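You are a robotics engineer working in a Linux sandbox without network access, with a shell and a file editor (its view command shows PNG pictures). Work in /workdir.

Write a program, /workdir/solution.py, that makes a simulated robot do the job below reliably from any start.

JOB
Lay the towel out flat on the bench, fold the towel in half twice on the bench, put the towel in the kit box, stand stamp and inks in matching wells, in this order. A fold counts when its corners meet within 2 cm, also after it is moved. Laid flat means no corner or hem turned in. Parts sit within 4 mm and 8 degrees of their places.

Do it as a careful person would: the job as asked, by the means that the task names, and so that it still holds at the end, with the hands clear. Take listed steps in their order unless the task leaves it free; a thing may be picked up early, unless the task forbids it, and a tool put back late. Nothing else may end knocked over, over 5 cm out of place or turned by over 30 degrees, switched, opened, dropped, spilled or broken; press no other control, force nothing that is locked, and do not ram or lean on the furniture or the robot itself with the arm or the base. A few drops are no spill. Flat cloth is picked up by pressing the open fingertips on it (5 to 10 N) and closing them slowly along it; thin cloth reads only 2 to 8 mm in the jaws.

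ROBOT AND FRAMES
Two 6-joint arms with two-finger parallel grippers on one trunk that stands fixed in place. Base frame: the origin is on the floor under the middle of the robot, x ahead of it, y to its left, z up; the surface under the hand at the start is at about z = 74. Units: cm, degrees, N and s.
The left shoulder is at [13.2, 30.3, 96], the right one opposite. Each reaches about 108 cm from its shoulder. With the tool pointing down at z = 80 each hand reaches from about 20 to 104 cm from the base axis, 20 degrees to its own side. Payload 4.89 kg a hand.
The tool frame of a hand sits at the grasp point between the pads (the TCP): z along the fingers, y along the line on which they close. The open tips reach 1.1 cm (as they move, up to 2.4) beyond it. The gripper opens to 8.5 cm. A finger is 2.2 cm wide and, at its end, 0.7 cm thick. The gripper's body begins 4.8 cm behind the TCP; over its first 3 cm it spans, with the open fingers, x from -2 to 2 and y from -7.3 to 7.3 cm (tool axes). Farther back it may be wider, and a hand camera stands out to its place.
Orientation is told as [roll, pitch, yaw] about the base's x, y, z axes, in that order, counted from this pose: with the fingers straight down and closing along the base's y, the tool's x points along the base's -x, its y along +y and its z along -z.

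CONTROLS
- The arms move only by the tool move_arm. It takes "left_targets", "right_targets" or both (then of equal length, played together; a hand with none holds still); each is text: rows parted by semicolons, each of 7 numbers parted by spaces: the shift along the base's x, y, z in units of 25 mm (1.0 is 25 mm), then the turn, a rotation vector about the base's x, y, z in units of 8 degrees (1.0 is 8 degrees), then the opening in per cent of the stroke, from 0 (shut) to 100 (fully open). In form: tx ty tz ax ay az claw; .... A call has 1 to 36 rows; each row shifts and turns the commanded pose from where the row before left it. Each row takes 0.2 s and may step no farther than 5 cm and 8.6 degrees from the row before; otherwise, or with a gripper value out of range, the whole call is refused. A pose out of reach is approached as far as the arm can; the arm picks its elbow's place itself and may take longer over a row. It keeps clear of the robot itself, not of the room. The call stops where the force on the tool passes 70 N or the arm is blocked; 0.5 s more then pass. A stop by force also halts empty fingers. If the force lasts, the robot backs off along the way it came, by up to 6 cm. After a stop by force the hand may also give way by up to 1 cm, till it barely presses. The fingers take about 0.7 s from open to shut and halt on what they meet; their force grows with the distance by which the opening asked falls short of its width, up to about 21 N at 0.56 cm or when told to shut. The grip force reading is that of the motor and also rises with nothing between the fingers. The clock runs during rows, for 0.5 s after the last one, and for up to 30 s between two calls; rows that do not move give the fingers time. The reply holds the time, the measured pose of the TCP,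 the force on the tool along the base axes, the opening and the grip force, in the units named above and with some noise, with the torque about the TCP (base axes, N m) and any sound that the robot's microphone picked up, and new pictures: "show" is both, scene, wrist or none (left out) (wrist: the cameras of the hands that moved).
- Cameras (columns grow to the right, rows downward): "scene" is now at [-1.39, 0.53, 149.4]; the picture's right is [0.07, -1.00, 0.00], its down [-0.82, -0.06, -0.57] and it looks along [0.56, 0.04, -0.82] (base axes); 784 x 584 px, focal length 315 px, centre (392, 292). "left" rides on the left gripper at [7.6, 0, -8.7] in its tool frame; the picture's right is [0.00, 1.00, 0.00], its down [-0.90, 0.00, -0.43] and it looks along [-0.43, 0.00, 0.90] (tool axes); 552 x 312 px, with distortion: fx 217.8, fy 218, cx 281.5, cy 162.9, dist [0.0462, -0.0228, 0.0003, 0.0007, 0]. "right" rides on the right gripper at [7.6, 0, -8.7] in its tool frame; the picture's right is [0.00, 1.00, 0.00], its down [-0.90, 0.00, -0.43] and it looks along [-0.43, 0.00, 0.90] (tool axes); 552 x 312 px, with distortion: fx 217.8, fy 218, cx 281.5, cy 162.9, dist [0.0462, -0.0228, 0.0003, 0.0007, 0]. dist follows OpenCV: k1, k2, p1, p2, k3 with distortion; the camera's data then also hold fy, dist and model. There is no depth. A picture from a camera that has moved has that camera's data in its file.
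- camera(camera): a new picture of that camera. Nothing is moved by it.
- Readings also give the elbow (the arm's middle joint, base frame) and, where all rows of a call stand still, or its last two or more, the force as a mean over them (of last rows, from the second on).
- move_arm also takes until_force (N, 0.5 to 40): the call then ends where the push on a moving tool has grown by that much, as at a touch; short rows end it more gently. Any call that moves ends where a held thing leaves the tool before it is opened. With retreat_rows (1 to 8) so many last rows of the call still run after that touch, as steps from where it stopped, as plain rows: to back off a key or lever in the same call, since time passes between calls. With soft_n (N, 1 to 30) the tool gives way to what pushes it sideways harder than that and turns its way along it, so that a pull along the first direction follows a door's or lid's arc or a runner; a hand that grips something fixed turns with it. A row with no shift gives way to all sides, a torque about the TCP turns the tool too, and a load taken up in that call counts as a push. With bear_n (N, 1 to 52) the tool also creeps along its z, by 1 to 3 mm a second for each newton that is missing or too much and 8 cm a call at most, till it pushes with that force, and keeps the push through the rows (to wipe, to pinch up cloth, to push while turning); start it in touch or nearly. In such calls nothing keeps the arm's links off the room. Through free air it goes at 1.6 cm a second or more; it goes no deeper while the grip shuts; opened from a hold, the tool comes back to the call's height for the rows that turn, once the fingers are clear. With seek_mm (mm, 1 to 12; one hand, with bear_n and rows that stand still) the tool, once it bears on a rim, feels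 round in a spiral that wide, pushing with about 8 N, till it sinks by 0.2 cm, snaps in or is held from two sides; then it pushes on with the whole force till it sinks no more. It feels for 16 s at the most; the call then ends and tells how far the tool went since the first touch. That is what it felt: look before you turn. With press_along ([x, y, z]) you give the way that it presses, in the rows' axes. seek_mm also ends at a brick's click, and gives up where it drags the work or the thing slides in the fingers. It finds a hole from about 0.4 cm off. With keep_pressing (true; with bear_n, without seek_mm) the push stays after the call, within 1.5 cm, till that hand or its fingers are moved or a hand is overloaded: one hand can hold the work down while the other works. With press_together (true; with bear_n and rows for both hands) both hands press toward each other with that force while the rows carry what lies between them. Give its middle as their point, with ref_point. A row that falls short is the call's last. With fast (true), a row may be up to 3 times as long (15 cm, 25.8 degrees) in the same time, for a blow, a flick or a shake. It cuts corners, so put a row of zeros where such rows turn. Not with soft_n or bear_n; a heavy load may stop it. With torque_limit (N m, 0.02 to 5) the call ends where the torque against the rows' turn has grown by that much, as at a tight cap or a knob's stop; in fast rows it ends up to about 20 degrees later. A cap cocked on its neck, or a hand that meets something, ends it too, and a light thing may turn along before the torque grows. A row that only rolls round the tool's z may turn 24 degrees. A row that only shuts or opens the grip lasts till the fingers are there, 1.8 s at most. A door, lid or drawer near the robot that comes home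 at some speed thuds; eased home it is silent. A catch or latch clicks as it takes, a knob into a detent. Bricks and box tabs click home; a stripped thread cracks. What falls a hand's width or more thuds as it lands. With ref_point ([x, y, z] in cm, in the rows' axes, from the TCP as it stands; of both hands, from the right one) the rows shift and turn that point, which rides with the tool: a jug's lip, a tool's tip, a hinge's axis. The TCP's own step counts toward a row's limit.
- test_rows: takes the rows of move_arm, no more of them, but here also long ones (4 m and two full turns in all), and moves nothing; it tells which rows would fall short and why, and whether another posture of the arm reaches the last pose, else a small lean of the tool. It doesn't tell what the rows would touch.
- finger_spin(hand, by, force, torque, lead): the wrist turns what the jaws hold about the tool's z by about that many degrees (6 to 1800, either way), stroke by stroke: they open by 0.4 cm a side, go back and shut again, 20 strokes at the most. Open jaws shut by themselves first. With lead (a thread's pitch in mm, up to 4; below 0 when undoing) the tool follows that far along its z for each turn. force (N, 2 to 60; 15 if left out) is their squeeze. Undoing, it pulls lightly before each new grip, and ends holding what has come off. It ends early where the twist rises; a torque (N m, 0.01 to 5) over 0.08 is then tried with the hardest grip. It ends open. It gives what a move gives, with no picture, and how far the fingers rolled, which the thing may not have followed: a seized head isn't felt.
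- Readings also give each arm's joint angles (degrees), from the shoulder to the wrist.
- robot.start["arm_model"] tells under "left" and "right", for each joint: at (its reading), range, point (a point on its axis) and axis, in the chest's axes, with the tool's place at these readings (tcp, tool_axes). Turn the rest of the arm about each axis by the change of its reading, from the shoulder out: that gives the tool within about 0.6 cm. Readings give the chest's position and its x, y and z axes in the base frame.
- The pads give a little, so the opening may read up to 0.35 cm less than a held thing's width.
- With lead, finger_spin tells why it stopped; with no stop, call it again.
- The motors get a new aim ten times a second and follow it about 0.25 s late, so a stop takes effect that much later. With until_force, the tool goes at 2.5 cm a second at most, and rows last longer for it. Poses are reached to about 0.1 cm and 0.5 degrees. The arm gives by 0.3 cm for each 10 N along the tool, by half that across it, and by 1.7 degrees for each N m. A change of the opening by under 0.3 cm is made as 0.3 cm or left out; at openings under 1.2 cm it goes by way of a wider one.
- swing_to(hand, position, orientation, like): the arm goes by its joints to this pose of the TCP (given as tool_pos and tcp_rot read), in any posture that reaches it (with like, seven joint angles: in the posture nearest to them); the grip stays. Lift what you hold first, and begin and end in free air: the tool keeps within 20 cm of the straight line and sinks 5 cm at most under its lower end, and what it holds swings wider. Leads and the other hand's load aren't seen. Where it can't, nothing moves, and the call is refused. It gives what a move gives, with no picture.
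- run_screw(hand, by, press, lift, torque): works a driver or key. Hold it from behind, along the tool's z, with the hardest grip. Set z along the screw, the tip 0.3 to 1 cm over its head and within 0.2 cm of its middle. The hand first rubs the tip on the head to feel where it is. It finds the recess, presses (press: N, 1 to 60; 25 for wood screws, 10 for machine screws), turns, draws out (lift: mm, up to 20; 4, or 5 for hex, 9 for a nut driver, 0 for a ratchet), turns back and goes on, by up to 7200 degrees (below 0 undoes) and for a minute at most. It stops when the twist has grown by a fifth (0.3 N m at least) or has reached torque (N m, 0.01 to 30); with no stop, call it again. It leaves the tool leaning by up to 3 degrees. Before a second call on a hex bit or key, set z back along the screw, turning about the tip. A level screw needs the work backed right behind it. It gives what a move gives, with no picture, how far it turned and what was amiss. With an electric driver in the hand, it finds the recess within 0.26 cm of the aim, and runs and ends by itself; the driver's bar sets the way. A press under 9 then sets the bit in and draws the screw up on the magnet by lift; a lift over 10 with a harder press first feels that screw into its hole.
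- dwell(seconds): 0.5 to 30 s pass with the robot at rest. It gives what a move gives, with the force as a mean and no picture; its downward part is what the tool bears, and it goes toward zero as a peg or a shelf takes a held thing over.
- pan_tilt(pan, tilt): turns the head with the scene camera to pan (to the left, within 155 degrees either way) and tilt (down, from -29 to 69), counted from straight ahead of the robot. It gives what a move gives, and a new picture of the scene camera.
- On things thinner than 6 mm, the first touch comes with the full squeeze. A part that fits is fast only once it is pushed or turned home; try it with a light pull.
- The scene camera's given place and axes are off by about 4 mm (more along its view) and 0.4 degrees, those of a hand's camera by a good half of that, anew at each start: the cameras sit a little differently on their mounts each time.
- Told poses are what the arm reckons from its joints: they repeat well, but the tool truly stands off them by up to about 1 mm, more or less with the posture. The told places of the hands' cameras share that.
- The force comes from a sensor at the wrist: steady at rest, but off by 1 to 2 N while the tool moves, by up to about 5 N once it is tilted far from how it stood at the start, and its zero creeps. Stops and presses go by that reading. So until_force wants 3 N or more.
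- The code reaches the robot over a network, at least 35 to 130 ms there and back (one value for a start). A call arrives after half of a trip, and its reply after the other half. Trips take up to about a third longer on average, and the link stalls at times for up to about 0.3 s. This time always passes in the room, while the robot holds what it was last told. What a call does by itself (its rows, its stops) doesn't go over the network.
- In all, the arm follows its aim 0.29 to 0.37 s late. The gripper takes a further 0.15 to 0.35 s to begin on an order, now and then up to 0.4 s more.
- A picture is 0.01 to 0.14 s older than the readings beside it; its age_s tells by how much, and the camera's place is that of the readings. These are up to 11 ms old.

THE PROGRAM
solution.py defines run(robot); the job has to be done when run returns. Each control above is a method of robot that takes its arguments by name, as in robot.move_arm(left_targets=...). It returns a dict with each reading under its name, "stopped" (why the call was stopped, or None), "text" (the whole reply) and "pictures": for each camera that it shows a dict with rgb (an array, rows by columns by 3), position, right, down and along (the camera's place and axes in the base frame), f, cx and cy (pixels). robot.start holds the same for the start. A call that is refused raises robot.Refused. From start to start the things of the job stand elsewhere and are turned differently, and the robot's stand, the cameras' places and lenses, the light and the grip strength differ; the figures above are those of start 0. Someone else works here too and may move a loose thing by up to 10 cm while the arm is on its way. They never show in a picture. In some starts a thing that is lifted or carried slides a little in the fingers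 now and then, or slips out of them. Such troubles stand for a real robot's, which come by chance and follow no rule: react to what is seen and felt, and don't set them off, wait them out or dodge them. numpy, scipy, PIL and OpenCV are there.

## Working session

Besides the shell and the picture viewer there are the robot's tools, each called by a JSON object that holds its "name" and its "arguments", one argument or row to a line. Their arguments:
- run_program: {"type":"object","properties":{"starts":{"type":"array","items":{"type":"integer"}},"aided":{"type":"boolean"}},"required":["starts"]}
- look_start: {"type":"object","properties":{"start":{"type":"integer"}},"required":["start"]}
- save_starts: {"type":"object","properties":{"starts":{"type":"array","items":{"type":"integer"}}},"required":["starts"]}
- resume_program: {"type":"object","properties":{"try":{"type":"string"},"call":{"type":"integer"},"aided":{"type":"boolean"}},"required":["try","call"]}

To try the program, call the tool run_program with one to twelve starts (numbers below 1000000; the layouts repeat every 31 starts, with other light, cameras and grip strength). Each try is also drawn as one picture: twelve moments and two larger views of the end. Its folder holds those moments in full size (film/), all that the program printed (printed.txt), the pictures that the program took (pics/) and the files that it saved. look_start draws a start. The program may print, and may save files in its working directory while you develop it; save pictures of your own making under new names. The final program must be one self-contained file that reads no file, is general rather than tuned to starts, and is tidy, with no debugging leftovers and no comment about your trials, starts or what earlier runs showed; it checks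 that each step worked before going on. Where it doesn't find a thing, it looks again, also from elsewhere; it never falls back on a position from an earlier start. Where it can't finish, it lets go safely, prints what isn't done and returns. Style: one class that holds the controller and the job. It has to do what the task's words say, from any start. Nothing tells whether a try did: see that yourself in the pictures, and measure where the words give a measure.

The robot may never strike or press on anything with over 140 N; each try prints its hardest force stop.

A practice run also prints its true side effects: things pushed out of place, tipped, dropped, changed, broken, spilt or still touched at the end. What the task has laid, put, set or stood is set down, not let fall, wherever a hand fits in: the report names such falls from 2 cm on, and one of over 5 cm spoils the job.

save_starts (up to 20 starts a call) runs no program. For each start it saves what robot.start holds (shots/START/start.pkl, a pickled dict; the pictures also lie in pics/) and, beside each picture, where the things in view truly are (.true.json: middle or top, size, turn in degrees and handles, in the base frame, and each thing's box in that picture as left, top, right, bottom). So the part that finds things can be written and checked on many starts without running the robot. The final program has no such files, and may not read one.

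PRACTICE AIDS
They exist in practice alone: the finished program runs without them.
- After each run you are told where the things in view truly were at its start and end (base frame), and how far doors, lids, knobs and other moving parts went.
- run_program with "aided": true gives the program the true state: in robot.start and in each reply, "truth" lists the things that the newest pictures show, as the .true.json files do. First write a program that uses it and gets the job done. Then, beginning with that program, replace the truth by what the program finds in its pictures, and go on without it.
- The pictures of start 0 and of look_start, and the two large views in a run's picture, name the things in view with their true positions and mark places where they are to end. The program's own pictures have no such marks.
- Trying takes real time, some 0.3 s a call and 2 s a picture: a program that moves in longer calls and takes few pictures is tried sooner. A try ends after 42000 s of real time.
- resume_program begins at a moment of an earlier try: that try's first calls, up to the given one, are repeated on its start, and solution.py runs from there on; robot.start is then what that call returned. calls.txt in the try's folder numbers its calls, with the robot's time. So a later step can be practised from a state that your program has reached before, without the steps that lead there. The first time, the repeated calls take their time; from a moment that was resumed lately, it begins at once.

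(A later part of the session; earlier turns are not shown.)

```bash
cd /workdir && for r in 022 023 026; do echo == $r; grep -n "GAP" runs/${r}_start12/log.txt | cut -c1-190 | tail -12; done; python3 dev/gs.py 038 | cut -c1-420
```

```text
== 022
13:>> GAP pinched 9 03/12 0.7 1.0 [0.7, 0.2, 0.0] [0.0, 0.9, 0.4] top 3.5
15:>> GAP apex 10 03/12 2.9 1.0 [-2.5, -0.1, 1.5] [0.0, 0.9, 0.4] top 23.3
17:>> GAP down 11 03/12 1.3 0.9 01/23 2.8 3.5 02/13 3.3 2.8 [[1.7,1.1,2.6],[0.0,0.8,0.4],[0.0,0.0,0.0],[1.8,2.2,2.0]] top 3.9
22:>> GAP fold2 14 03/12 2.6 0.9 01/23 3.1 3.4 02/13 3.2 2.7 [[2.3,-0.3,2.2],[0.0,0.8,0.4],[0.0,0.0,0.0],[1.6,2.2,2.1]] top 3.2
32:>> GAP ironed 22 03/12 1.4 0.8 01/23 2.8 1.6 02/13 2.4 2.0 [[1.8,-1.3,0.8],[0.0,0.8,0.2],[0.0,0.0,0.0],[0.5,-0.9,1.2]] top 2.9
38:>> GAP pinched 26 03/12 2.2 1.6 01/23 2.5 4.3 02/13 3.3 2.9 [[0.7,0.1,4.3],[-0.3,1.1,2.2],[0.0,0.0,1.1],[-0.7,1.6,5.0]] top 5.7
40:>> GAP hang 27 03/12 1.6 1.7 01/23 3.1 3.9 02/13 3.5 2.8 [[-0.5,0.1,32.1],[-1.5,0.5,29.2],[0.0,0.0,28.6],[-2.1,0.4,31.9]] top 34.3
== 023
13:>> GAP pinched 9 03/12 0.7 1.0 [0.6, 0.3, 0.0] [0.0, 0.9, 0.4] top 3.5
15:>> GAP apex 10 03/12 3.6 1.0 [-3.0, -0.7, 1.8] [0.0, 0.9, 0.4] top 21.7
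17:>> GAP down 11 03/12 2.0 0.9 01/23 4.6 3.5 02/13 5.4 2.6 [[1.1,3.6,3.9],[0.0,0.8,0.4],[0.0,0.0,0.0],[0.4,2.7,2.2]] top 4.0
22:>> GAP fold2 14 03/12 2.9 0.8 01/23 2.2 2.0 02/13 1.6 1.3 [[1.0,-1.2,0.3],[0.0,0.8,0.2],[0.0,0.0,0.0],[0.4,1.5,1.2]] top 3.1
33:>> GAP ironed 22 03/12 2.4 0.8 01/23 2.2 1.4 02/13 1.5 1.5 [[0.5,-1.4,0.2],[0.1,0.8,0.2],[0.0,0.0,0.0],[-1.2,0.2,0.7]] top 2.3
40:>> GAP pinched 26 03/12 3.2 3.7 01/23 2.1 3.9 02/13 5.3 2.8 [[2.7,0.4,4.5],[2.3,1.3,2.6],[0.0,0.0,0.0],[-0.3,1.1,3.7]] top 5.4
42:>> GAP hang 27 03/12 3.4 25.5 01/23 1.7 26.9 02/13 26.8 3.0 [[-5.5,-2.4,33.4],[-5.7,-1.4,32.1],[0.0,0.0,7.3],[-8.6,-1.1,32.8]] top 34.7
45:>> GAP over 29 03/12 3.2 25.8 01/23 1.6 27.1 02/13 27.1 2.8 [[-2.6,4.3,33.0],[-1.7,4.6,31.7],[0.0,0.0,6.4],[-1.7,7.3,32.4]] top 34.6
47:>> GAP down 30 03/12 2.4 17.7 01/23 2.4 19.4 02/13 20.0 2.3 [[-1.1,-2.0,1.1],[1.3,-1.9,0.7],[18.6,-5.4,1.0],[0.0,0.0,0.5]] top 5.9
52:>> GAP boxed 33 03/12 2.3 16.5 01/23 4.4 20.0 02/13 20.9 4.1 [[0.0,0.0,0.5],[4.2,-1.4,0.5],[20.1,-5.7,0.9],[1.5,1.7,0.6]] top 3.4
== 026
19:>> GAP fold2 14 03/12 25.8 0.9 01/23 1.7 25.9 02/13 1.4 25.1 [[1.0,-0.4,0.9],[0.0,0.9,0.3],[0.0,0.0,0.0],[12.1,22.9,0.3]] top 3.2
29:>> GAP ironed 22 03/12 26.0 0.8 01/23 1.7 26.0 02/13 1.4 25.3 [[1.0,-0.5,0.8],[0.0,0.8,0.2],[0.0,0.0,0.0],[11.8,23.2,0.3]] top 3.2
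40:>> GAP moved 31 03/12 25.9 0.8 01/23 1.8 25.9 02/13 1.4 25.2 [[0.5,1.0,0.9],[-0.8,-0.0,0.2],[0.0,0.0,0.0],[-23.1,11.7,0.3]] top 2.9
038_start0 
  FLAT 180 353 arc 1 ERR 183 the towel is not where it was 
  FLAT 254 469 arc 0 ERR 257 the towel is not where it was 
  FLAT 291 528 arc 1 w0.2,0.16 f1.hold@306 2.3/2.1 w0.2,0.16 f1.rel@312 3.1/1.4 f1.see@314 3.1/1.4 f1.br@319 3.3/3.5 f2.see@321 3.3/3.5 w0.4 f2.hold@330 10.0 w0.4 f2.rel@335 4.9 f2.br@339 4.8 bx.see@346 4.8 ERR 346 the towel's corners don't meet
038_start1 
  FLAT 139 302 arc 0 w0.23,0.19 f1.hold@155 3.3/1.4 w0.23,0.19 f1.rel@161 2.8/1.0 f1.see@163 2.8/1.0 f1.br@168 1.4/0.9 f2.see@170 1.4/0.9 w0.42 f2.hold@179 6.0 w0.42 f2.rel@184 3.8 f2.br@188 3.6 bx.see@194 3.6 bx.see@204 3.6 w1.06 bx.hold@211 5.1 w1.06 bx.rel@216 5.1 bx.see@221 5.1 ERR 221 the towel hangs over the wall of the box
038_start3 
038_start4 
  FLAT 111 254 arc 0 w0.16,0.2 f1.hold@126 3.8/1.6 w0.16,0.2 f1.rel@132 5.7/1.2 f1.see@134 5.7/1.2 f1.br@139 5.8/2.1 f2.see@143 5.8/2.1 w0.28 f2.hold@152 6.0 w0.28 f2.rel@157 4.6 f2.br@161 5.9 bx.see@167 5.9 bx.see@187 9.0 ERR 187 the towel's corners don't meet
038_start7 
038_start9 
  FLAT 92 197 arc 1 w0.21,0.16 f1.hold@107 1.5/2.9 w0.21,0.16 f1.rel@113 2.9/2.1 f1.see@115 2.9/2.1 f1.br@120 3.0/2.0 f2.see@124 3.0/2.0 w0.44 f2.hold@133 5.8 w0.44 f2.rel@138 3.1 f2.br@142 2.8 bx.see@148 2.8 bx.see@159 6.5 bx.see@169 6.6 bx.see@179 6.5 bx.see@189 6.6 bx.see@199 6.7 bx.see@209 6.6 bx.see@219 6.6 ERR 223 the towel could not be brought to the box
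038_start12 
  FLAT 290 593 arc 1 ERR 291 stopped in row 2 (left hand): the force on the tool 
038_start16 
038_start17 
  FLAT 73 160 arc 1 w0.13,0.21 ERR 86 stopped in row 14 (left hand): the held thing left th 
  FLAT 136 290 arc 0 w0.13,0.21 ERR 149 stopped in row 14 (left hand): the held thing left t 
  FLAT 204 429 arc 1 w0.16,0.21 f1.hold@219 3.4/2.7 w0.16,0.21 f1.rel@225 2.0/2.6 f1.see@227 2.0/2.6 f1.br@232 0.9/2.0 f2.see@234 0.9/2.0 w0.73 f2.hold@243 9.7 w0.31 f2.rel@248 3.7 f2.br@252 2.7 bx.see@258 2.7 ERR 258 no hand reaches behind the box
038_start22 
  FLAT 98 197 arc 1 w0.2,0.2 f1.hold@113 3.8/2.1 w0.2,0.2 f1.rel@119 1.9/0.4 f1.see@123 1.9/0.4 f1.br@128 1.9/0.5 f2.see@130 1.9/0.5 w0.36 f2.hold@139 7.5 w0.36 f2.rel@144 5.0 f2.br@148 2.7 bx.see@156 2.7 bx.see@164 2.8 w0.45 bx.hold@172 2.9 w0.45 bx.rel@177 2.9 bx.see@183 2.9 ERR 183 the towel hangs over the wall of the box 
  FLAT 261 560 arc 0 w0.2,0.17 f1.hold@276 3.3/3.2 w0.2,0.17 f1.rel@282 0.8/1.5 f1.see@284 0.8/1.5 f1.br@289 0.5/1.1 f2.see@291 0.5/1.1 w0.53 f2.hold@300 7.9 w0.53 f2.rel@305 1.3 f2.br@309 1.6 bx.see@315 1.6 bx.see@323 1.7 w1.04 bx.hold@331 1.4 w1.04 bx.rel@336 1.5 bx.see@342 1.5 ERR 342 the towel hangs over the wall of the box
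038_start26 
038_start29 
  FLAT 179 365 arc 1 w0.25,0.21 f1.hold@195 2.8/2.2 w0.25,0.21 f1.rel@201 5.6/3.3 f1.see@205 5.6/3.3 f1.br@210 6.4/3.1 f2.see@212 6.4/3.1 w0.4 f2.hold@221 7.0 w0.4 f2.rel@226 7.0 f2.br@230 7.2 bx.see@236 7.2 bx.see@246 7.1 bx.see@254 7.1 bx.see@262 7.1 bx.see@270 6.9 bx.see@278 6.9 w0.36 bx.hold@285 7.0 w0.36 bx.rel@290 7.0 bx.see@294 7.0 ERR 294 the towel hangs over the wall of the box
```

```bash
cd /workdir && cat > tmp/c.py <<'E'
import sys; sys.path.insert(0,'dev')
from off import *
for run in sorted(glob.glob('runs/03[48]_*')):
    c=pickle.load(open(sorted(glob.glob(run+'/ctx*.pkl'))[0],'rb')); s=int(run.split('start')[1])%31
    b=c['bench']; y=c['site'].centre[1]; x=np.arange(60,135,.1); v=KitJob.read(b.grid,b.inside,np.c_[x,0*x+y])
    if s in LAY: print(run[5:],'edge',round(x[v>0].max()-LAY[s][0]-41.8,1),'far hem to edge',round(LAY[s][0]+41.8-c['site'].centre[0]-17.2,1),c['site'].centre,c['site'].angle)
E
python3 tmp/c.py; grep -h "fold_lengthwise/tauten\|fold_lengthwise/take/pinch\|take/pinch/lift" runs/034_start{4,9,22}/log.txt | cut -c1-200 | grep -B1 "fold_lengthwise/tauten" | head
```

```text
034_start0 edge -0.6 far hem to edge 7.6 [84.  1.] 0.0
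034_start12 edge -0.1 far hem to edge 7.6 [79. -2.] 0.0
034_start15 edge -3.9 far hem to edge 43.6 [78. 25.] 0.0
034_start16 edge 1.4 far hem to edge 7.6 [89.  3.] 0.0
034_start17 edge -8.9 far hem to edge 40.6 [86. 29.] -10.0
034_start22 edge 0.4 far hem to edge 11.6 [90.  0.] 0.0
034_start26 edge -0.1 far hem to edge 17.6 [79. 24.] -20.0
034_start29 edge 0.4 far hem to edge 40.6 [71. -6.] 0.0
034_start3 edge 0.4 far hem to edge 40.6 [66. 29.] 0.0
034_start4 edge -0.1 far hem to edge 42.6 [69. 35.] 0.0
034_start7 edge -0.1 far hem to edge 35.6 [66. 24.] 0.0
034_start9 edge 1.1 far hem to edge 42.6 [74. 20.] 0.0
038_start0 edge -0.6 far hem to edge 7.6 [84.  1.] 0.0
038_start1 edge 0.2 far hem to edge 38.6 [68. 20.] 0.0
038_start12 edge -0.1 far hem to edge 7.6 [79. -2.] 0.0
038_start16 edge 1.4 far hem to edge 7.6 [89.  5.] 0.0
038_start17 edge -8.9 far hem to edge 42.6 [84. 29.] -5.0
038_start22 edge 0.4 far hem to edge 11.6 [90.  0.] 0.0
038_start26 edge -0.1 far hem to edge 17.6 [79. 24.] -20.0
038_start29 edge 0.4 far hem to edge 40.6 [71. -6.] 0.0
038_start3 edge 0.4 far hem to edge 40.6 [66. 29.] 0.0
038_start4 edge -0.4 far hem to edge 42.6 [69. 34.] 0.0
038_start7 edge -0.1 far hem to edge 35.6 [66. 24.] 0.0
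038_start9 edge 1.1 far hem to edge 42.6 [74. 20.] 0.0
295 t715 r2279 take/pinch/lift  l[83.8,55.2,75.1,133.1,-1.7,-1.1] F[-0.6,1.5,0.4] w0.16 
298 t720 r2308 fold_lengthwise/tauten  l[80.8,56.7,79.5,133.1,-1.6,-1.1] F[-0.7,0.3,0.0] w0.16 r[80.1,13.2,79.4,63.0,4.4,13.5] F[-0.1,-1.0,-1.3] w0.2 stopped in row 9 (right hand): the force on the to
--
176 t396 r1207 take/pinch/lift  l[89.0,41.7,75.2,-48.9,-1.4,-1.4] F[0.5,0.1,-0.4] w0.21 r[90.0,0.6,75.3,65.1,4.1,13.5] F[0.7,0.0,0.8] w0.23 
180 t400 r1223 fold_lengthwise/tauten  l[86.0,42.3,79.5,-48.9,-1.5,-1.5] F[0.1,-2.7,-0.1] w0.23 r[86.9,-0.1,79.5,65.2,4.1,13.7] F[0.4,2.4,0.4] w0.23 stopped in row 5 (left hand): the force on the tool
--
412 t949 r2981 take/pinch/lift  l[91.0,38.4,75.2,-57.6,-1.6,-1.0] F[0.1,-0.7,0.5] w0.23 r[90.8,-3.1,75.3,46.8,5.5,8.6] F[-0.7,0.6,1.3] w0.23 
416 t953 r2994 fold_lengthwise/tauten  l[88.0,39.5,79.5,-57.6,-1.6,-1.0] F[-0.2,-0.7,0.5] w0.23 r[87.8,-3.7,79.5,46.8,5.6,8.7] F[0.5,0.7,1.0] w0.21 stopped in row 6 (right hand): the force on the tool
--
64 t139 r534 take/pinch/lift  l[105.9,20.9,75.5,-43.6,24.5,-26.2] F[-0.7,0.6,-2.6] w0.17 r[105.6,-19.7,75.6,-134.9,25.5,28.5] F[-0.9,-0.3,-0.3] w0.17 
```

```bash
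cd /workdir && cat > tmp/e.py <<'E'
import sys; sys.path.insert(0,'dev'); from ed import *
H,A,S,V,T,O,M,F='00_head.py','10_arm.py','20_see.py','30_survey.py','40_towel_see.py','50_towel_hold.py','55_smooth.py','60_fold.py'
sub(H,'''OTHER = {"left": "right", "right": "left"}
''','''OTHER = {"left": "right", "right": "left"}
NEAR, FAR = -1, 1               # the towel's two long sides, and the ways toward them
''')
sub(H,'''BITES = (2.6, 4.2, 3.3, 5.4)    # how much of a corner a pinch takes in, try after try
''','''BITES = (2.6, 4.0, 3.3, 5.0)    # how much of a corner a pinch takes in, try after try
CURLED_BITE = 3.3               # the least, for a corner that curls up from being held
''')
sub(H,'''BRUSH_STROKE = ((1.0, 0.35), (0.12, 0.35), (0.0, 0.25), (0.0, -0.1))    # share of the way left, height
FOLDING_ARC = ((0.14, 6.5), (0.42, 12.5), (0.6, 12.5), (0.92, 5.5), (0.95, 1.3), (1.0, 1.2))
HEM_GRIPS = True
FOLDING_BITES = (2.6, 3.2, 2.9, 3.8)
CREASE_BITES = (4.2, 5.0, 3.4)
''','''SCOOP_ROWS = (3, 2, 1, 2, 3, 2, 2, 1, 2)
FOLD_DRAG = {FAR: 0.0, NEAR: 15.0}      # how far the towel is drawn nearer as this side is lifted
FOLD_RISE = {FAR: ((0.14, 7.5), (0.33, 13.0), (0.48, 14.8), (0.66, 14.0)),      # share of the way, height
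             NEAR: ((0.42, 9.0), (0.36, 15.5), (0.48, 14.8), (0.66, 14.0))}
FOLD_FALL = ((0.81, 11.2), (0.93, 6.8), (0.97, 1.6), (1.0, 1.2))
CREASE_BITES = (5.0, 5.8, 4.4)
''')
sub(H,'''        self.bench = None
''','''        self.wood_seen = {camera: [] for camera in self.mount_error}
        self.bench = None
''')
sub(H,'''        self.misses = []
''','''        self.misses = []
        self.laid = []
''')
sub(H,'''        return pose


    @staticmethod
    def raised(pose, by):
        return pose + [0, 0, by, 0, 0, 0]
''','''        return pose

    @staticmethod
    def raised(pose, by):
        return pose + [0, 0, by, 0, 0, 0]

    def arc(self, first, last, profile):
        """Poses between two others, each given by its share of the way and its height."""
        return [self.shifted(first + share * (last - first), z=BENCH_Z + height)
                for share, height in profile]

''')
# wall
sub(A,'''        joints = self.posture(hand, pose)
        return joints.spare >= spare and abs(joints.twist) < WRIST_RANGE and not joints.cramped
''','''        joints = self.posture(hand, pose)
        return (joints.spare >= spare and abs(joints.twist) < WRIST_RANGE and not joints.cramped
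                and not self.overhang(hand, pose))

    def overhang(self, hand, pose):
        """By how much a hand is too near the bench's far edge, where a wall may stand."""
        if self.bench is None or pose[:2] @ self.bench.back < self.bench.depth - 35:
            return 0.0
        joints = self.posture(hand, pose)
        bulges = pose[:3] + self.turn_of(pose).apply([CAMERA_MOUNT, (0, 3, 8), (0, -3, 8)])
        bulges = np.vstack([bulges, joints.knuckle, joints.corner])
        return max((bulges[:, :2] @ self.bench.back).max() + 6.0 - self.bench.depth, 0.0)

    def allowed(self, hand, pose):
        """The nearest pose that is within reach and clear of the wall."""
        pose = self.leaned(hand, pose)
        excess = self.overhang(hand, pose)
        return self.shifted(pose, -excess * self.bench.back) if excess else pose
''')
sub(A,'"""Whether the arm takes a pose neither stretched nor folded up nor wound to its end."""','"""Whether the arm takes a pose with room to spare, in its joints and from the wall."""')
sub(A,"self.unwound(hand, self.leaned(hand, pose)) for pose in waypoints","self.unwound(hand, self.allowed(hand, pose)) for pose in waypoints")
sub(A,"[self.leaned(hand, p) for p in np.vstack(legs)]","[self.allowed(hand, p) for p in np.vstack(legs)]")
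sub(A,'''    def go(self''','''    def play(self, paths, counts, **options):
        """Lead each hand through its waypoints in one call, with so many rows to each."""
        clock, rows = np.cumsum([0, *counts]), {}
        for hand, path in paths.items():
            columns = [np.interp(range(clock[-1] + 1), clock, column)
                       for column in np.vstack([self.pose(hand), path]).T]
            rows[hand] = self.rows_along(hand, np.column_stack(columns))
        return self.send(rows, **options)

    def go(self''')
# colour
sub(S,'self.balanced(raw["rgb"])','self.balanced(raw["rgb"], self.wood_seen[camera])')
sub(S,'''    def balanced(self, rgb):
        """The picture with its colour cast taken out, so that wood always looks alike."""''','''    def balanced(self, rgb, earlier):
        """The picture with its colour cast taken out, so that wood always looks alike.

        `earlier` collects how warm the wood looked to this camera, to tell it from the walls.
        """''')
sub(S,'''        warmth = self.warmth(some)
        wood = some[(warmth > 0.16) & (warmth < 0.62) & (some[:, 1] > 70)]
        if len(wood) < 600:
            return rgb
        return rgb * np.float32(WOOD / np.median(wood / wood[:, 1:2], axis=0))
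''','''        warmth = self.warmth(some)
        least = max(self.warmth(np.median(earlier, axis=0)) - 0.13, 0.16) if earlier else 0.16
        wood = some[(warmth > least) & (warmth < 0.62) & (some[:, 1] > 70)]
        if len(wood) > 600:
            earlier.append(160 * np.median(wood / wood[:, 1:2], axis=0))
        return rgb * np.float32(160 * WOOD / earlier[-1]) if earlier else rgb
''')
sub(S,"collects how warm the wood looked","collects how the wood looked")
sub(V,'''        inside = self.inside_edges(grid, wooden)
''','''        edges = self.edges_of(grid, wooden)
        inside = np.min([grid.points[..., 0] - ROOM[0] - 5,
                         *(edge - grid.points[..., :2] @ way for way, edge in edges)], axis=0)
''')
sub(V,"grid=grid, inside=inside,","grid=grid, inside=inside, back=edges[0][0], depth=edges[0][1],")
sub(V,'''    def inside_edges(self, grid, wooden):
        """For each cell, how far it lies inside the rectangle that fits the wooden top."""
        if not wooden.any():
            return np.zeros(wooden.shape)
''','''    def edges_of(self, grid, wooden):
        """Outward way and distance of each edge of the wooden top, the far one first."""
        if not wooden.any():
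            raise RuntimeError("the bench is nowhere to be seen")
''')
sub(V,'''        angle = max(np.arange(-45, 45, 0.5), key=crowding)
        inside = points[..., 0] - ROOM[0] - 5
''','''        angle, edges = max(np.arange(-45, 45, 0.5), key=crowding), []
''')
sub(V,"counts, edges = np.histogram(","counts, bins = np.histogram(")
sub(V,'''            edge = edges[1:][counts > 0.3 * np.percentile(counts[counts > 1], 75)].max()
            inside = np.minimum(inside, edge - points @ way + 1.2 * min(way[0], 0))
        return inside
''','''            edge = bins[1:][counts > 0.3 * np.percentile(counts[counts > 1], 75)].max()
            edges.append((way, edge + 1.2 * min(way[0], 0)))
        return edges
''')
sub(V,'''                       self.on_bench(outline).min(axis=1) - 3.5]''','''                       self.on_bench(outline).min(axis=1) - 3.5,
                       self.bench.depth - (outline @ self.bench.back).max(axis=1) - 7.0]''')
# seeing
method(T,'scan','''
    def scan(self, shape):
        """An outline seen anew from above its corners, where raised cloth can't hide a gap."""
        pictures, hands_at = [], self.pose("left")[:2] + self.pose("right")[:2]
        for pair in sorted(self.corners_of(shape).values(),
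                           key=lambda pair: self.gap(pair["left"].point + pair["right"].point, hands_at)):
            self.travel({hand: self.overhead(hand, corner.point + corner.aside, 25)
                         for hand, corner in pair.items()}, opening=STROKE)
            pictures += map(self.picture, HANDS)
        seen = self.silhouette(pictures, shape.centre, 40, 0.1)
        if seen and not seen.cut.any():
            return seen
        shape = self.find_towel()
        return self.silhouette(pictures + shape.pictures, shape.centre, 40, 0.1) or shape
''')
sub(T,'''{"near": {}, "far": {}}''','{NEAR: {}, FAR: {}}')
sub(T,'''enumerate((("far", "left"), ("near", "left"),
                                             ("near", "right"), ("far", "right"))):''','''enumerate(((FAR, "left"), (NEAR, "left"),
                                             (NEAR, "right"), (FAR, "right"))):''')
# grips
sub(O,'''        swings = {swing: abs(swing) / 30 for swing in (0, 15, -15, 30, -30, 42, -42)}
        if hem and hem.plain and hem.out @ tip.out > 0.45:
            swings[self.wrap(self.heading(hem.out) - self.heading(tip.out))] = -0.5
        for swing, oddness in swings.items():
''','''        if self.was_laid(tip):
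            bite = max(bite, CURLED_BITE)
        for swing in (0, 15, -15, 30, -30, 42, -42):
''')
sub(O,"turns[1] -= SIDE[hand] * slant","turns[1] += hem.way * SIDE[hand] * slant")
sub(O,"cost = (oddness + (np","cost = (abs(swing) / 30 + (np")
sub(O,'''    def stances(self''','''    def was_laid(self, tip):
        return any(self.gap(tip.point, place) < 6.5 for place in self.laid)

    def stances(self''')
sub(O,'''            if (not self.posture(hand, pose).cramped
''','''            if (not self.posture(hand, pose).cramped
                    and not self.overhang(hand, self.shifted(pose, 2.5 * out))
''')
method(O,'release_corners','''
    def release_corners(self, hem):
        """Let go of two laid corners; one whose tip is doubled under is left standing."""
        outs = {hand: self.toward(self.pose(hand)[3] + 90) for hand in HANDS}
        outs = {hand: hem.way * np.sign(out @ self.site.ahead) * out for hand, out in outs.items()}
        self.laid = [self.pose(hand)[:2] + 2 * outs[hand] for hand in HANDS]
        tucked = [hand for hand in HANDS if self.width(hand) > DOUBLED and hem.way == hem.side]
        if tucked:
            self.move({hand: [self.at(self.pose(hand)[:2] + 0.7 * outs[hand], BENCH_Z + 0.5,
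                                      self.pose(hand)[3])] for hand in tucked})
        self.release({hand: out * (hand not in tucked) for hand, out in outs.items()})
''')
method(O,'lay_flat','''
    def lay_flat(self):
        """Work on the towel until its outline is the whole rectangle, and give that outline.

        What is folded on top is scooped outward; what is tucked under comes on top when the
        towel is turned over.  Each pinch leaves a kink, so the same two corners serve for that.
        """
        areas, repeats, tolerance = [], 0, 1.1
        for _ in range(30):
            try:
                shape = self.find_towel()
                if self.lies_open(shape):
                    shape, flat = self.smooth_out(shape, tolerance)
                    if flat:
                        return shape
                    tolerance = min(tolerance + 0.1, 1.4)
                areas.append(shape.area)
                stuck = len(areas) > 4 and max(areas[-4:]) < 1.03 * max(areas[:-4])
                grips = None if stuck and not self.lies_open(shape) else self.best_pair(shape, repeats)
                if grips:
                    repeats = (repeats + 1) * all(self.was_laid(grip.tip) for grip in grips.values())
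                    self.spread(grips)
                else:
                    areas = []
                    self.draw_out(shape)
            except RuntimeError:
                self.put_down()
        raise RuntimeError("the towel would not lie flat")
''')
sub(O,'''        self.release({"left": self.unit(head - tail)})
        self.towel_near = self.site.centre
''','''        self.release({"left": self.unit(head - tail)})
        self.towel_near, self.laid = self.site.centre, [head]
''')
method(O,'plan_pair','''
    def plan_pair(self, tips, turn_over):
        """Grips on the two ends of what may be a hem, to lay it near or turn it over; or None."""
        left = self.unit(tips["left"].point - tips["right"].point)
        ahead = -self.leftward(left)
        side = FAR if (tips["left"].out + tips["right"].out) @ ahead > 0 else NEAR
        hem = SimpleNamespace(left=left, out=side * ahead, side=side, way=-side if turn_over else NEAR,
                              turn=self.wrap(self.heading(self.site.left) - self.heading(left)))
        return self.plan_grips({hand: SimpleNamespace(**{**vars(tip), "hem": hem})
                                for hand, tip in tips.items()})
''')
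sub(O,'''    def best_pair(self, shape, laid):
        """Grips on the two most promising tips, and rather not on those that were just laid."""
        options, wide_open = [], shape.area > 0.65 * TOWEL_LONG * TOWEL_SHORT
''','''    def best_pair(self, shape, repeats):
        """Grips on the two most promising tips; those just laid, till they have had their turns."""
        options, wide_open = [], shape.area > 0.75 * TOWEL_LONG * TOWEL_SHORT
        staleness = -1.0 if wide_open and repeats < 1 + self.lies_open(shape) else 1.5
''')
sub(O,'''            again = laid and all(min(self.gap(tip.point, p) for p in laid) < 6 for tip in ends)
''','')
sub(O,'''                nearness = (shape.centre - (first + second) / 2) @ self.site.ahead
                doubt = self.doubt(shape, *ends) + wide_open * nearness / 20 + 1.5 * bool(again)
''','''                doubt = self.doubt(shape, *ends) + staleness * all(map(self.was_laid, ends))
''')
method(O,'spread','''
    def spread(self, grips):
        """Hang the towel from two corners, pull it taut, and lay it on the site."""
        grips = self.take(grips)
        hem, starts = grips["left"].tip.hem, {hand: self.pose(hand) for hand in HANDS}
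        span = self.gap(*starts.values()) - 1.5

        def abreast(ahead, z, span, aside=0.0):
            return {hand: self.at(self.on_site(ahead, aside + SIDE[hand] * span / 2), BENCH_Z + z,
                                  grips[hand].hung_yaw) for hand in HANDS}

        hung = abreast(0, TOWEL_SHORT + 4, span, min(span - TOWEL_LONG + 5, 0) / 2)
        self.carry({hand: self.arc(starts[hand], hung[hand], ((0.2, 20), (1, TOWEL_SHORT + 4)))
                    for hand in HANDS}, step=3.5, ease=6)
        span = self.tauten(TOWEL_DIAGONAL, {"left": 1.0, "right": 0.0})
        if self.holding() == ["left"] or (span < TOWEL_SHORT and len(self.holding()) == 2):
            self.set_jaws(["right"], STROKE)
            self.trail()
            return
        drop = TOWEL_SHORT - 2.2 if span < TOWEL_LONG else TOWEL_LONG * TOWEL_SHORT / TOWEL_DIAGONAL
        tail = np.linspace(*(self.on_site(-hem.way * PAD_SHORT, end) for end in (-PAD_LONG, PAD_LONG)))
        reserve = np.clip(np.minimum(self.clearance(tail) - 2.5, self.on_bench(tail)).min(), 0, 6.5)
        hung = abreast(-hem.way * (PAD_SHORT + reserve), drop + 1.5, span)
        self.carry({hand: [hung[hand]] for hand in HANDS}, step=3.0, ease=6)
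        paths = {}
        for hand, grip in grips.items():
            places = [self.on_site(hem.way * (drop - PAD_SHORT), SIDE[hand] * half)
                      for half in np.arange(span / 2, 12, -0.5)]
            place = next((place for place in places if self.elbow_room(place) > 4), places[-1])
            out = hem.way * self.toward(self.site.angle + hem.way * SIDE[hand] * grip.slant)
            last = self.laying_pose(hand, place, BENCH_Z + 1.0, grip.last_yaw, out)
            paths[hand] = self.arc(self.pose(hand), last,
                                   ((0.15, drop - 2.5), (0.6, 0.52 * drop), (0.94, 3.0), (1, 1.0)))
        self.carry(paths, step=2.5, ease=3)
        self.release_corners(hem)
        self.towel_near = self.site.centre
''')
# smoothing
method(M,'smooth_out','''
    def smooth_out(self, shape, tolerance):
        """Scoop out turned edges while that helps.  Gives the outline, and whether it is flat."""
        if not self.well_placed(shape) and self.slide(shape):
            shape = self.find_towel()
        self.lay_out(filter(self.was_laid, self.corners_of(shape)[self.held_side(shape)].values()), 1)
        before = np.inf
        while True:
            shape = self.scan(shape)
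            if not self.lies_open(shape):
                return shape, False
            flaws = [flaw for flaw in self.flaws_of(shape) if flaw.size > 0.9]
            total = sum(flaw.size for flaw in flaws)
            if not flaws or total > 0.8 * before:
                return shape, all(flaw.size < tolerance for flaw in flaws)
            self.scoop(flaws, 1)
            before = total

    def held_side(self, shape):
        """The side of the open towel whose corners were held last."""
        return NEAR if any(map(self.was_laid, self.corners_of(shape)[NEAR].values())) else FAR
''')
method(M,'well_placed','''
    def well_placed(self, shape):
        """Whether an open towel lies clear on the bench, with room for the hands at its corners."""
        room = min(self.clearance(shape.outline).min(), self.on_bench(shape.outline).min() - 1)
        return self.gap(shape.centre, self.site.centre) < 1.5 or (
            room > 1.0 and all(self.plan_pair(pair, True) for pair in self.corners_of(shape).values()))
''')
method(M,'flaws_of','''
    def flaws_of(self, shape):
        """Where an open towel's corners and sides should end, which way, and how much they lack."""
        box = self.box_round(shape)
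        lacks = np.maximum(np.tile([TOWEL_SHORT, TOWEL_LONG], 2) - box.sides - 0.6, 0)
        for i, (corner, size) in enumerate(zip(box.corners, box.missing)):
            along = self.unit(box.corners[i - 3] - corner)
            out = -self.leftward(along)
            crease = shape.outline[np.linalg.norm(shape.outline - corner, axis=1) < 1.1 * size + 0.1]
            yield SimpleNamespace(point=corner, size=size,
                                  out=self.unit(corner - crease.mean(axis=0) + 0.3 * (out - along)))
            way, notch = ((shape.outline - corner) @ np.column_stack([along, -out])).T
            lack = np.interp(way, [0, box.sides[i]], [lacks[i - 1], lacks[i - 3]])
            ends = np.linspace(5, box.sides[i] - 5, 3 + i % 2)
            for first, last in zip(ends, ends[1:]):
                own = (way > first) & (way < last) & (notch < 12)
                worst = np.argmax(np.where(own, notch - 0.05 * abs(way - (first + last) / 2), -np.inf))
                yield SimpleNamespace(point=corner + way[worst] * along + lack[worst] * out, out=out,
                                      size=0.85 * (notch[worst] + lack[worst]))
''')
method(M,'brush','''
    def lay_out(self, edges, layers):
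        """Lay down edges that stand up where they were just held."""
        self.scoop([SimpleNamespace(point=edge.point, out=edge.out, size=2.4) for edge in edges], layers, 2)

    def scoop(self, flaws, layers, passes=None):
        """Share flaws out between the hands, and work on two at a time where there is room."""
        queues = {hand: [] for hand in HANDS}
        for flaw in flaws:
            line = flaw.point - np.outer([2 * flaw.size + 3.0, 1.0], flaw.out)
            leftish = (flaw.point - self.site.centre) @ self.site.left > 0
            for hand in HANDS if leftish else HANDS[::-1]:
                stands = list(self.pressings(hand, line)) if self.elbow_room(line).min() > 1.2 else []
                if stands:
                    queues[hand].append((flaw, stands))
                    break
        while any(queues.values()):
            options = {hand: queue[0][1] for hand, queue in queues.items() if queue}
            stands = self.cheapest(options, 0.0) or self.cheapest(dict([options.popitem()]), 0.0)
            self.scoop_at(stands, {hand: queues[hand].pop(0)[0] for hand in stands}, layers, passes)

    def scoop_at(self, stands, flaws, layers, passes):
        """Feel the cloth's height, then go for each flap's free edge from ever nearer its crease."""
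        self.hover(stands, 1.2)
        self.play({hand: [self.pose(hand)] for hand in stands}, [4], bear_n=4, press_along=[0, 0, -1])
        ends = {hand: self.shifted(stand.last, z=self.pose(hand)[2]) for hand, stand in stands.items()}
        largest = max(flaw.size for flaw in flaws.values())
        shares = np.linspace(1, 0, passes or 2 * min(round(1.6 + 0.77 * largest), 4))
        for some in shares.reshape(-1, 2):
            self.play({hand: np.vstack([self.scoop_path(ends[hand], flaw, share, layers) for share in some])
                       for hand, flaw in flaws.items()}, 2 * SCOOP_ROWS)

    def scoop_path(self, end, flaw, share, layers):
        """One pass: down behind the edge, a little way on, up with it, over, and down on it.

        The finger never drags under load, which would stretch the cloth or shift the towel.
        """
        flap, low = flaw.size + 0.7, LAYER * layers + 0.15
        edge = flaw.size - 0.7 + share * (flaw.size + 1.4)
        backs = np.minimum.accumulate([edge + 0.9] * 3 + [edge, edge - 0.63 * flap, 0.3 * flap, 0, 0, 0])
        heights = [flap + 0.8, low, low, low, 0.75 * flap, 0.6 * flap, 0, 0, flap + 0.8]
        return [self.shifted(end, -max(back, 0) * flaw.out, end[2] + height)
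                for back, height in zip(backs, heights)]
''')
sub(M,'''                shares = np.pad(np.linspace(0, 1, 14), (4, 1), "edge")
                self.send({hand: self.rows_along(hand, self.pose(hand) + np.outer(shares, stand.last - stand.pose))
                           for hand, stand in stands.items()}, bear_n=4, press_along=[0, 0, -1])
                self.lift(HANDS, 7)
''','''                self.play({hand: self.pose(hand) + np.outer([0, 1, 1], stand.last - stand.pose)
                           for hand, stand in stands.items()}, [4, 13, 1], bear_n=4, press_along=[0, 0, -1])
                self.lift(HANDS, 7)
                self.laid = [self.on_site(*np.array([-self.leftward(left), left]) @ (place - middle))
                             for place in self.laid]
''')
# folding
method(F,'fold_lengthwise','''
    def fold_lengthwise(self, shape):
        """Bring one long hem over onto the other, taut.  Gives the side on which both then lie."""
        corners, side = self.corners_of(shape), self.held_side(shape)
        grips, goals = self.plan_pair(corners[side], True), corners[-side]
        if grips is None:
            raise RuntimeError("the towel's corners are out of reach")
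        grips = self.take(grips)
        starts = {hand: self.pose(hand) for hand in HANDS}
        self.carry({hand: [self.shifted(start, 2 * goals[hand].ahead, BENCH_Z + 5.5)]
                    for hand, start in starts.items()}, step=2.0)
        span = self.tauten(TOWEL_LONG + 0.5, dict.fromkeys(HANDS, 0.5))
        slack, drag = (span - self.gap(*starts.values())) / 2, -FOLD_DRAG[side] * self.site.ahead
        insets = {hand: (grips[hand].tip.point - starts[hand][:2]) @ corner.ahead + 0.7 * corner.size
                  - 0.3 - np.clip(slack, -0.3, 0.6) for hand, corner in corners[side].items()}

        def paths(profile):
            left, right = (goals[hand].point - insets[hand] * goals[hand].ahead for hand in HANDS)
            for hand, goal in goals.items():
                place = (left + right) / 2 + SIDE[hand] * span / 2 * self.unit(left - right)
                out = self.toward(self.heading(goal.ahead) - side * SIDE[hand] * grips[hand].slant)
                last = self.laying_pose(hand, place, BENCH_Z + 1.2, grips[hand].last_yaw, out)
                yield hand, self.arc(self.shifted(starts[hand], drag + slack * goal.aside), last, profile)

        for goal in goals.values():
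            goal.point = goal.point + drag
        self.carry(dict(paths(FOLD_RISE[side])), step=2.0)
        for hand, goal in goals.items():
            seen = self.same_tip(self.silhouette([self.picture(hand)], goal.point, 9, 0.07), goal, 6.0)
            moved = seen.point + goal.size * goal.out - goal.point
            goal.point, starts[hand] = goal.point + moved, self.shifted(starts[hand], moved)
        self.carry(dict(paths(FOLD_FALL)), step=2.0)
        self.release_corners(grips["left"].tip.hem)
        self.towel_near = shape.centre + drag + TOWEL_SHORT / 4 * goals["left"].ahead
        self.lay_out(goals.values(), 2)
        return -side
''')
sub(O,"def same_tip(self, shape, tip):","def same_tip(self, shape, tip, within=4.0):")
sub(O,"tip.point) < 4.0 and other.out","tip.point) < within and other.out")
method(F,'crosswise_plans','''
    def crosswise_plans(self, shape, hems, bite):
        """The ways for one hand to take either end of the strip over to the other end."""
        corners = self.corners_of(shape)
        ends = {end: (corners[NEAR][end].point + corners[FAR][end].point) / 2 for end in HANDS}
        for hand, end in product(HANDS, HANDS):
            moving, stack = corners[hems][end], corners[hems][OTHER[end]]
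            out = self.unit(ends[end] - ends[OTHER[end]])
            grip = self.edge_grip(hand, ends[end], out, bite, 2 * LAYER)
            if grip is None:
                continue
            middle = stack.point - (self.gap(moving.point, ends[end]) - 0.2) * stack.ahead
            goal = middle + (bite - 0.4) * out
            last = self.laying_pose(hand, goal, BENCH_Z + 1.8, grip.pose[3], -out)
            path = [self.at((grip.anchor + goal) / 2, BENCH_Z + PAD_LONG - bite + 1.4, last[3]),
                    self.at(goal + 3.1 * out, BENCH_Z + 6.5, last[3], last[4:6] / 2), last]
            if self.gap(last, goal) < 0.1 and all(self.workable(hand, pose, 1.6)
                                                  for pose in (grip.pose, last)):
                cost = np.hypot(*grip.pose[4:6]) + np.linalg.norm(last[4:6] - 35 * out)
                edges = [SimpleNamespace(point=middle, out=-out),
                         SimpleNamespace(point=stack.point - stack.ahead, out=-out)]
                yield SimpleNamespace(grip=grip, path=path, edges=edges, cost=cost)
''')
sub(F,"def fold_crosswise(self, tolerance):","def fold_crosswise(self, hems, tolerance):")
sub(F,"self.crosswise_plans(shape, bite), key","self.crosswise_plans(shape, hems, bite), key")
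sub(F,'''                plan.stack.size = 2.0
                self.brush({hand: plan.stack}, 4 * LAYER,
                           0.7 * SIDE[hand] * self.wrap(self.heading(-out) - self.heading(plan.stack.out)))
''','''                self.lay_out(plan.edges, 4)
''')
method(F,'box_towel','''
    def box_towel(self, heading, tolerance):
        """Take the folded towel by its crease, which lies roughly this way, and lay it in the bay."""
        for bite in CREASE_BITES:
            self.find_box()
            corners = self.box_round(self.inspect(PAD_LONG, PAD_SHORT, tolerance)).corners
            middle = corners.mean(axis=0)
            crease = max((corners + np.roll(corners, 1, axis=0)) / 2, key=self.toward(heading).dot)
            plan = self.plan_entry(crease, self.unit(crease - middle), bite)
            if plan and self.take_edge(plan.grip, 0.3):
                return self.draw_in(plan, tolerance)
        raise RuntimeError("the folded towel could not be picked up")
''')
for n in('placing','ready_placing','route','plan_shove','shove'): method(F,n,'')
method(F,'plan_entry','''
    def plan_entry(self, crease, out, bite):
        """A grip on the crease, and the pose in which it is laid in the bay; or None."""
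        inward = -self.box.along * np.sign(self.box.along @ self.box.bay)
        goal = self.box.bay + (PAD_LONG / 2 - bite + 1.8) * inward
        turn, plans = self.wrap(self.heading(inward) - self.heading(out)), []
        grips = [self.edge_grip(hand, crease, out, bite, 4 * LAYER) for hand in HANDS]
        for grip, slope in product(filter(None, grips), (25, 15, 5, -5)):
            last = self.at(goal, TRAY_Z + 1.5, grip.pose[3] + turn, -slope * inward)
            behind = self.at(self.box.bay - (BOX_HALF + 14) * inward, BENCH_Z + PAD_LONG + 3, last[3])
            if self.workable(grip.hand, last, 1.6):
                cost = 3 * np.hypot(*grip.pose[4:6]) + np.hypot(*self.leaned(grip.hand, behind)[4:6]) - slope
                plans.append(SimpleNamespace(grip=grip, behind=behind, last=last, inward=inward, cost=cost))
        return min(plans, key=lambda plan: plan.cost, default=None)
''')
method(F,'draw_in','''
    def draw_in(self, plan, tolerance):
        """Lay the towel's free end behind the box and draw it over the wall, so that it stays flat."""
        hand, start = plan.grip.hand, self.pose(plan.grip.hand)
        lifted = [self.at(start[:2] - 12 * plan.grip.out, plan.behind[2], start[3]), plan.behind]
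        drawn = [self.raised(plan.behind, -5), self.shifted(plan.behind, 13 * plan.inward, BENCH_Z + 10),
                 self.shifted(plan.last, -3 * plan.inward, BENCH_Z + 6), plan.last]
        self.make_way(hand, lifted + drawn)
        self.carry({hand: lifted}, step=2.5, ease=6)
        self.carry({hand: drawn}, step=1.5, ease=3)
        self.release({hand: plan.inward}, draw=1.4)
        self.towel_near = self.box.bay
        self.find_box()
        shape = self.inspect(PAD_LONG, PAD_SHORT, tolerance + 1.5)
        if self.depth_in_bay(shape.outline).min() < -1.0:
            raise RuntimeError("the towel hangs over the wall of the box")
''')
sub('dev/off.py',"j.bench=SimpleNamespace(grid=g,","j.bench=SimpleNamespace(grid=g,back=np.array([1.,0]),depth=b[0]+41.5,")
E
python3 tmp/e.py && dev/build.sh && python3 dev/lint.py | tail -30
```

```text
unused survey
unused lay_flat
unused fold_lengthwise
unused fold_crosswise
unused box_towel
unused takewhile
unused KitJob
1834 lines; 57 long
```

```bash
cd /workdir && cat > tmp/e.py <<'E'
import sys; sys.path.insert(0,'dev'); from ed import *
sub('00_head.py',", product, takewhile",", product")
sub('dev/harness.py',"""        if name=='brush' and not a[0]: return r
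        if name in('trail','spread','put_down','slide','brush','scan'): log('>>',name,'done',self.n)""","""        if name=='scoop_at': log('>> SCOOP',n0,self.n,*[f"{h[0]} {r1(f.point)} {round(self.heading(f.out))} {f.size:.1f}".replace(', ',',') for h,f in a[1].items()],'passes',a[3])
        if name=='spread': log('>> spread',self.n,'side',a[0]['left'].tip.hem.side,'way',a[0]['left'].tip.hem.way)
        if name=='tauten': log('>> span',round(r,1))
        if name in('trail','put_down','slide'): log('>>',name,'done',self.n)""")
sub('dev/harness.py',"'slide','brush','scan'): traced","'slide','scoop_at','scan','tauten'): traced")
sub('dev/harness.py',"        try: r=f(self,*a,**k)","        n0=self.n\n        try: r=f(self,*a,**k)")
sub('dev/harness.py',"'mount_error','done')","'mount_error','done','laid','wood_seen')")
sub('dev/gaps.py',"after('brush','br',True)","after('scoop_at','br',True)")
sub('dev/gaps.py',"after('release','rel',True);","after('release','rel',False);")
s=open('tmp/fake.py').read(); s=s[:s.index("    j=fake(s); j.shape")]+'''    j=fake(s); j.shape=shp(j,j.on_site(0,0),j.site.left,47.3,34.4); r=j.release_corners; o=[]
    def rel(hem): o.append([hem.way,*[int(j.pose(h)[4:6]@j.site.ahead*-hem.way) for h in HANDS],round((j.pose('left')[:2]-j.site.centre)@j.site.ahead,1).item()]); r(hem)
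    j.release_corners=rel
    j.spread(j.best_pair(j.shape,0)); j.spread(j.best_pair(j.shape,0)); j.slide(shp(j,j.on_site(2,2),j.site.left,47.3,34.4))
    fl=list(j.flaws_of(j.shape))
    for f in fl: f.size=2.
    j.scoop(fl,1); sh=j.lay_flat(); st=j.same_tip
    def same(shape,tip,within=4.):
        if within>4:
            h='left' if tip.aside@j.site.left>0 else 'right'; p=j.pose(h); R=j.turn_of(p); v=R.inv().apply([*tip.point,74]-p[:3])-CAMERA_MOUNT
            al=v@[.43,0,-.9]; o.append((int(218*v[1]/al),int(218*(v@[.9,0,.43])/al)))
        return st(shape,tip,within) if within==4 else tip
    j.same_tip=same
    for side in(-1,1):
        j.shape=sh; j.W=.19; j.laid=[j.on_site(17*side,23),j.on_site(17*side,-23)]; hems=j.fold_lengthwise(sh); j.shape=shp(j,j.towel_near,j.site.left,47.3,17.2)
        j.W=.4; h=j.fold_crosswise(hems,2); j.shape=shp(j,j.towel_near,j.site.left,23.6,17.2)
        try: j.box_towel(h,2)
        except RuntimeError as e: o.append(str(e)[10:20])
    print(s,j.site.centre,j.site.angle,round(j.T),round(j.low,1),o,j.well_placed(shp(j,j.on_site(0,1.6),j.site.left,47.3,34.4)))
'''
open('tmp/fake.py','w').write(s)
open('dev/x.py','w').write('''
@guarded
def run(j):
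    j.survey(); log('>> @site',j.site.centre,j.site.angle)
    for k in range(3):
        j.phase=''; shape=j.lay_flat(); log('>> FLAT',j.n,round(j.state['time']),'side',j.held_side(shape))
        try:
            j.phase='f1'; hems=j.fold_lengthwise(shape)
            j.phase='f2'; h=j.fold_crosswise(hems,3)
            j.phase='bx'; j.box_towel(h,3); log('>> BOXED',j.n,round(j.state['time']))
        except RuntimeError as e:
            log('>> ERR',j.n,str(e)[:100]); j.phase=''; j.put_down()
        j.laid=[]
class Late(Exception): pass
_ft=Dev.find_towel
def _limited(self,*a):
    if self.state['time']>(650 if self.phase else 480): raise Late()
    return _ft(self,*a)
Dev.find_towel=_limited
Dev.limit=700
''')
E
python3 tmp/e.py && dev/build.sh dev/harness.py dev/gaps.py dev/x.py && nproc && (for s in 0 12 16 17 26 29 4 9; do python3 tmp/fake.py $s 2>&1 | tail -4 & done; wait)
```

```text
2
29 [70. -5.] 0.0 608 5.4 [[-1, 24, 0, -10.6], [1, 24, 24, 10.6], (161, -26), (-130, -25), [1, 24, 14, 0.8], 'hangs over', (-161, -26), (-131, -28), [-1, 24, 14, -15.8], 'hangs over'] True
16 [87.  7.] 0.0 567 6.3 [[1, 0, 0, 10.6], [1, 0, 0, 10.6], (153, -31), (-151, -34), [1, 20, 18, 0.8], 'hangs over', (-154, -29), (140, -27), [-1, 14, 7, -16.5], 'hangs over'] True
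9 [75. 20.] 0.0 643 10.2 [[1, 21, 19, 10.6], [-1, 24, 0, -10.6], (161, -26), (-130, -25), [1, 24, 14, 0.8], 'hangs over', (157, -13), (-138, -21), [-1, 24, 14, -15.8], 'hangs over'] True
12 [76. 24.] 0.0 605 3.6 [[1, 17, 16, 10.6], [1, 17, 16, 10.6], (161, -26), (-160, -26), [1, 24, 24, 0.8], 'hangs over', (-161, -26), (108, -24), [-1, 24, 0, -15.8], 'hangs over'] True
4 [70. 34.] 0.0 626 3.8 [[1, 23, 20, 10.6], [1, 23, 20, 10.6], (-157, -12), (-130, -25), [1, 24, 14, 0.8], 'hangs over', (-161, -26), (145, -28), [-1, 24, 14, -15.8], 'hangs over'] True
0 [82.  5.] 0.0 617 3.5 [[1, 10, 10, 10.6], [1, 10, 10, 10.6], (161, -26), (-160, -26), [1, 24, 24, 0.8], 'hangs over', (-140, -27), (176, -28), [-1, 14, 24, -16.3], 'hangs over'] True
17 [84. 28.] -5.0 655 7.1 [[1, -5, -11, 10.6], [1, -5, -11, 10.6], (143, -33), (-112, -22), [1, 16, 7, 0.8], 'hangs over', (181, 6), (-187, 9), [-1, 24, 24, -16.5], 'hangs over'] True
26 [77. 26.] -15.0 631 0.4 [[1, 0, 24, 10.6], [1, 0, 24, 10.6], (-149, -15), (-160, -26), [1, 21, 24, 0.8], 'hangs over', (-177, -28), (160, -26), [-1, 24, 24, -16.4], 'hangs over'] True
```

```bash
cd /workdir && sed -i 's/^            j.low=min(j.low,j.room_between({h:j.pose(h) for h in HANDS}))/            rb=j.room_between({h:j.pose(h) for h in HANDS})\n            if rb<min(j.low,2): import traceback; print([f.name for f in traceback.extract_stack()][-7:-2],round(rb,1),j.pose("left"),j.pose("right"))\n            j.low=min(j.low,rb)/' tmp/fake.py && python3 tmp/fake.py 26 | tail -3
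```

```text
['<module>', 'scoop', 'scoop_at', 'play'] 0.4 [ 98.9  43.9  78.7 121.9   2.7   0.1] [  61.3   30.2   78.8 -105.     2.5    2.9]
['<module>', 'scoop', 'scoop_at', 'play'] 0.4 [ 98.9  43.9  78.7 121.9   2.7   0.1] [  61.3   30.2   78.8 -105.     2.5    2.9]
26 [77. 26.] -15.0 631 0.4 [[1, 0, 24, 10.6], [1, 0, 24, 10.6], (-149, -15), (-160, -26), [1, 21, 24, 0.8], 'hangs over', (-177, -28), (160, -26), [-1, 24, 24, -16.4], 'hangs over'] True
```

```bash
cd /workdir && cat > tmp/e.py <<'E'
import sys; sys.path.insert(0,'dev'); from ed import *
sub('55_smooth.py','''                if stands:
                    queues''','''                for stand in stands:
                    stand.body = np.vstack([self.body(hand, end, 0.0) for end in (stand.pose, stand.last)])
                if stands:
                    queues''')
E
python3 tmp/e.py && dev/build.sh dev/harness.py dev/gaps.py dev/x.py && python3 tmp/fake.py 26 | tail -3
```

```text
26 [77. 26.] -15.0 664 3.9 [[1, 0, 24, 10.6], [1, 0, 24, 10.6], (-149, -15), (-160, -26), [1, 21, 24, 0.8], 'hangs over', (-177, -28), (160, -26), [-1, 24, 24, -16.4], 'hangs over'] True
```

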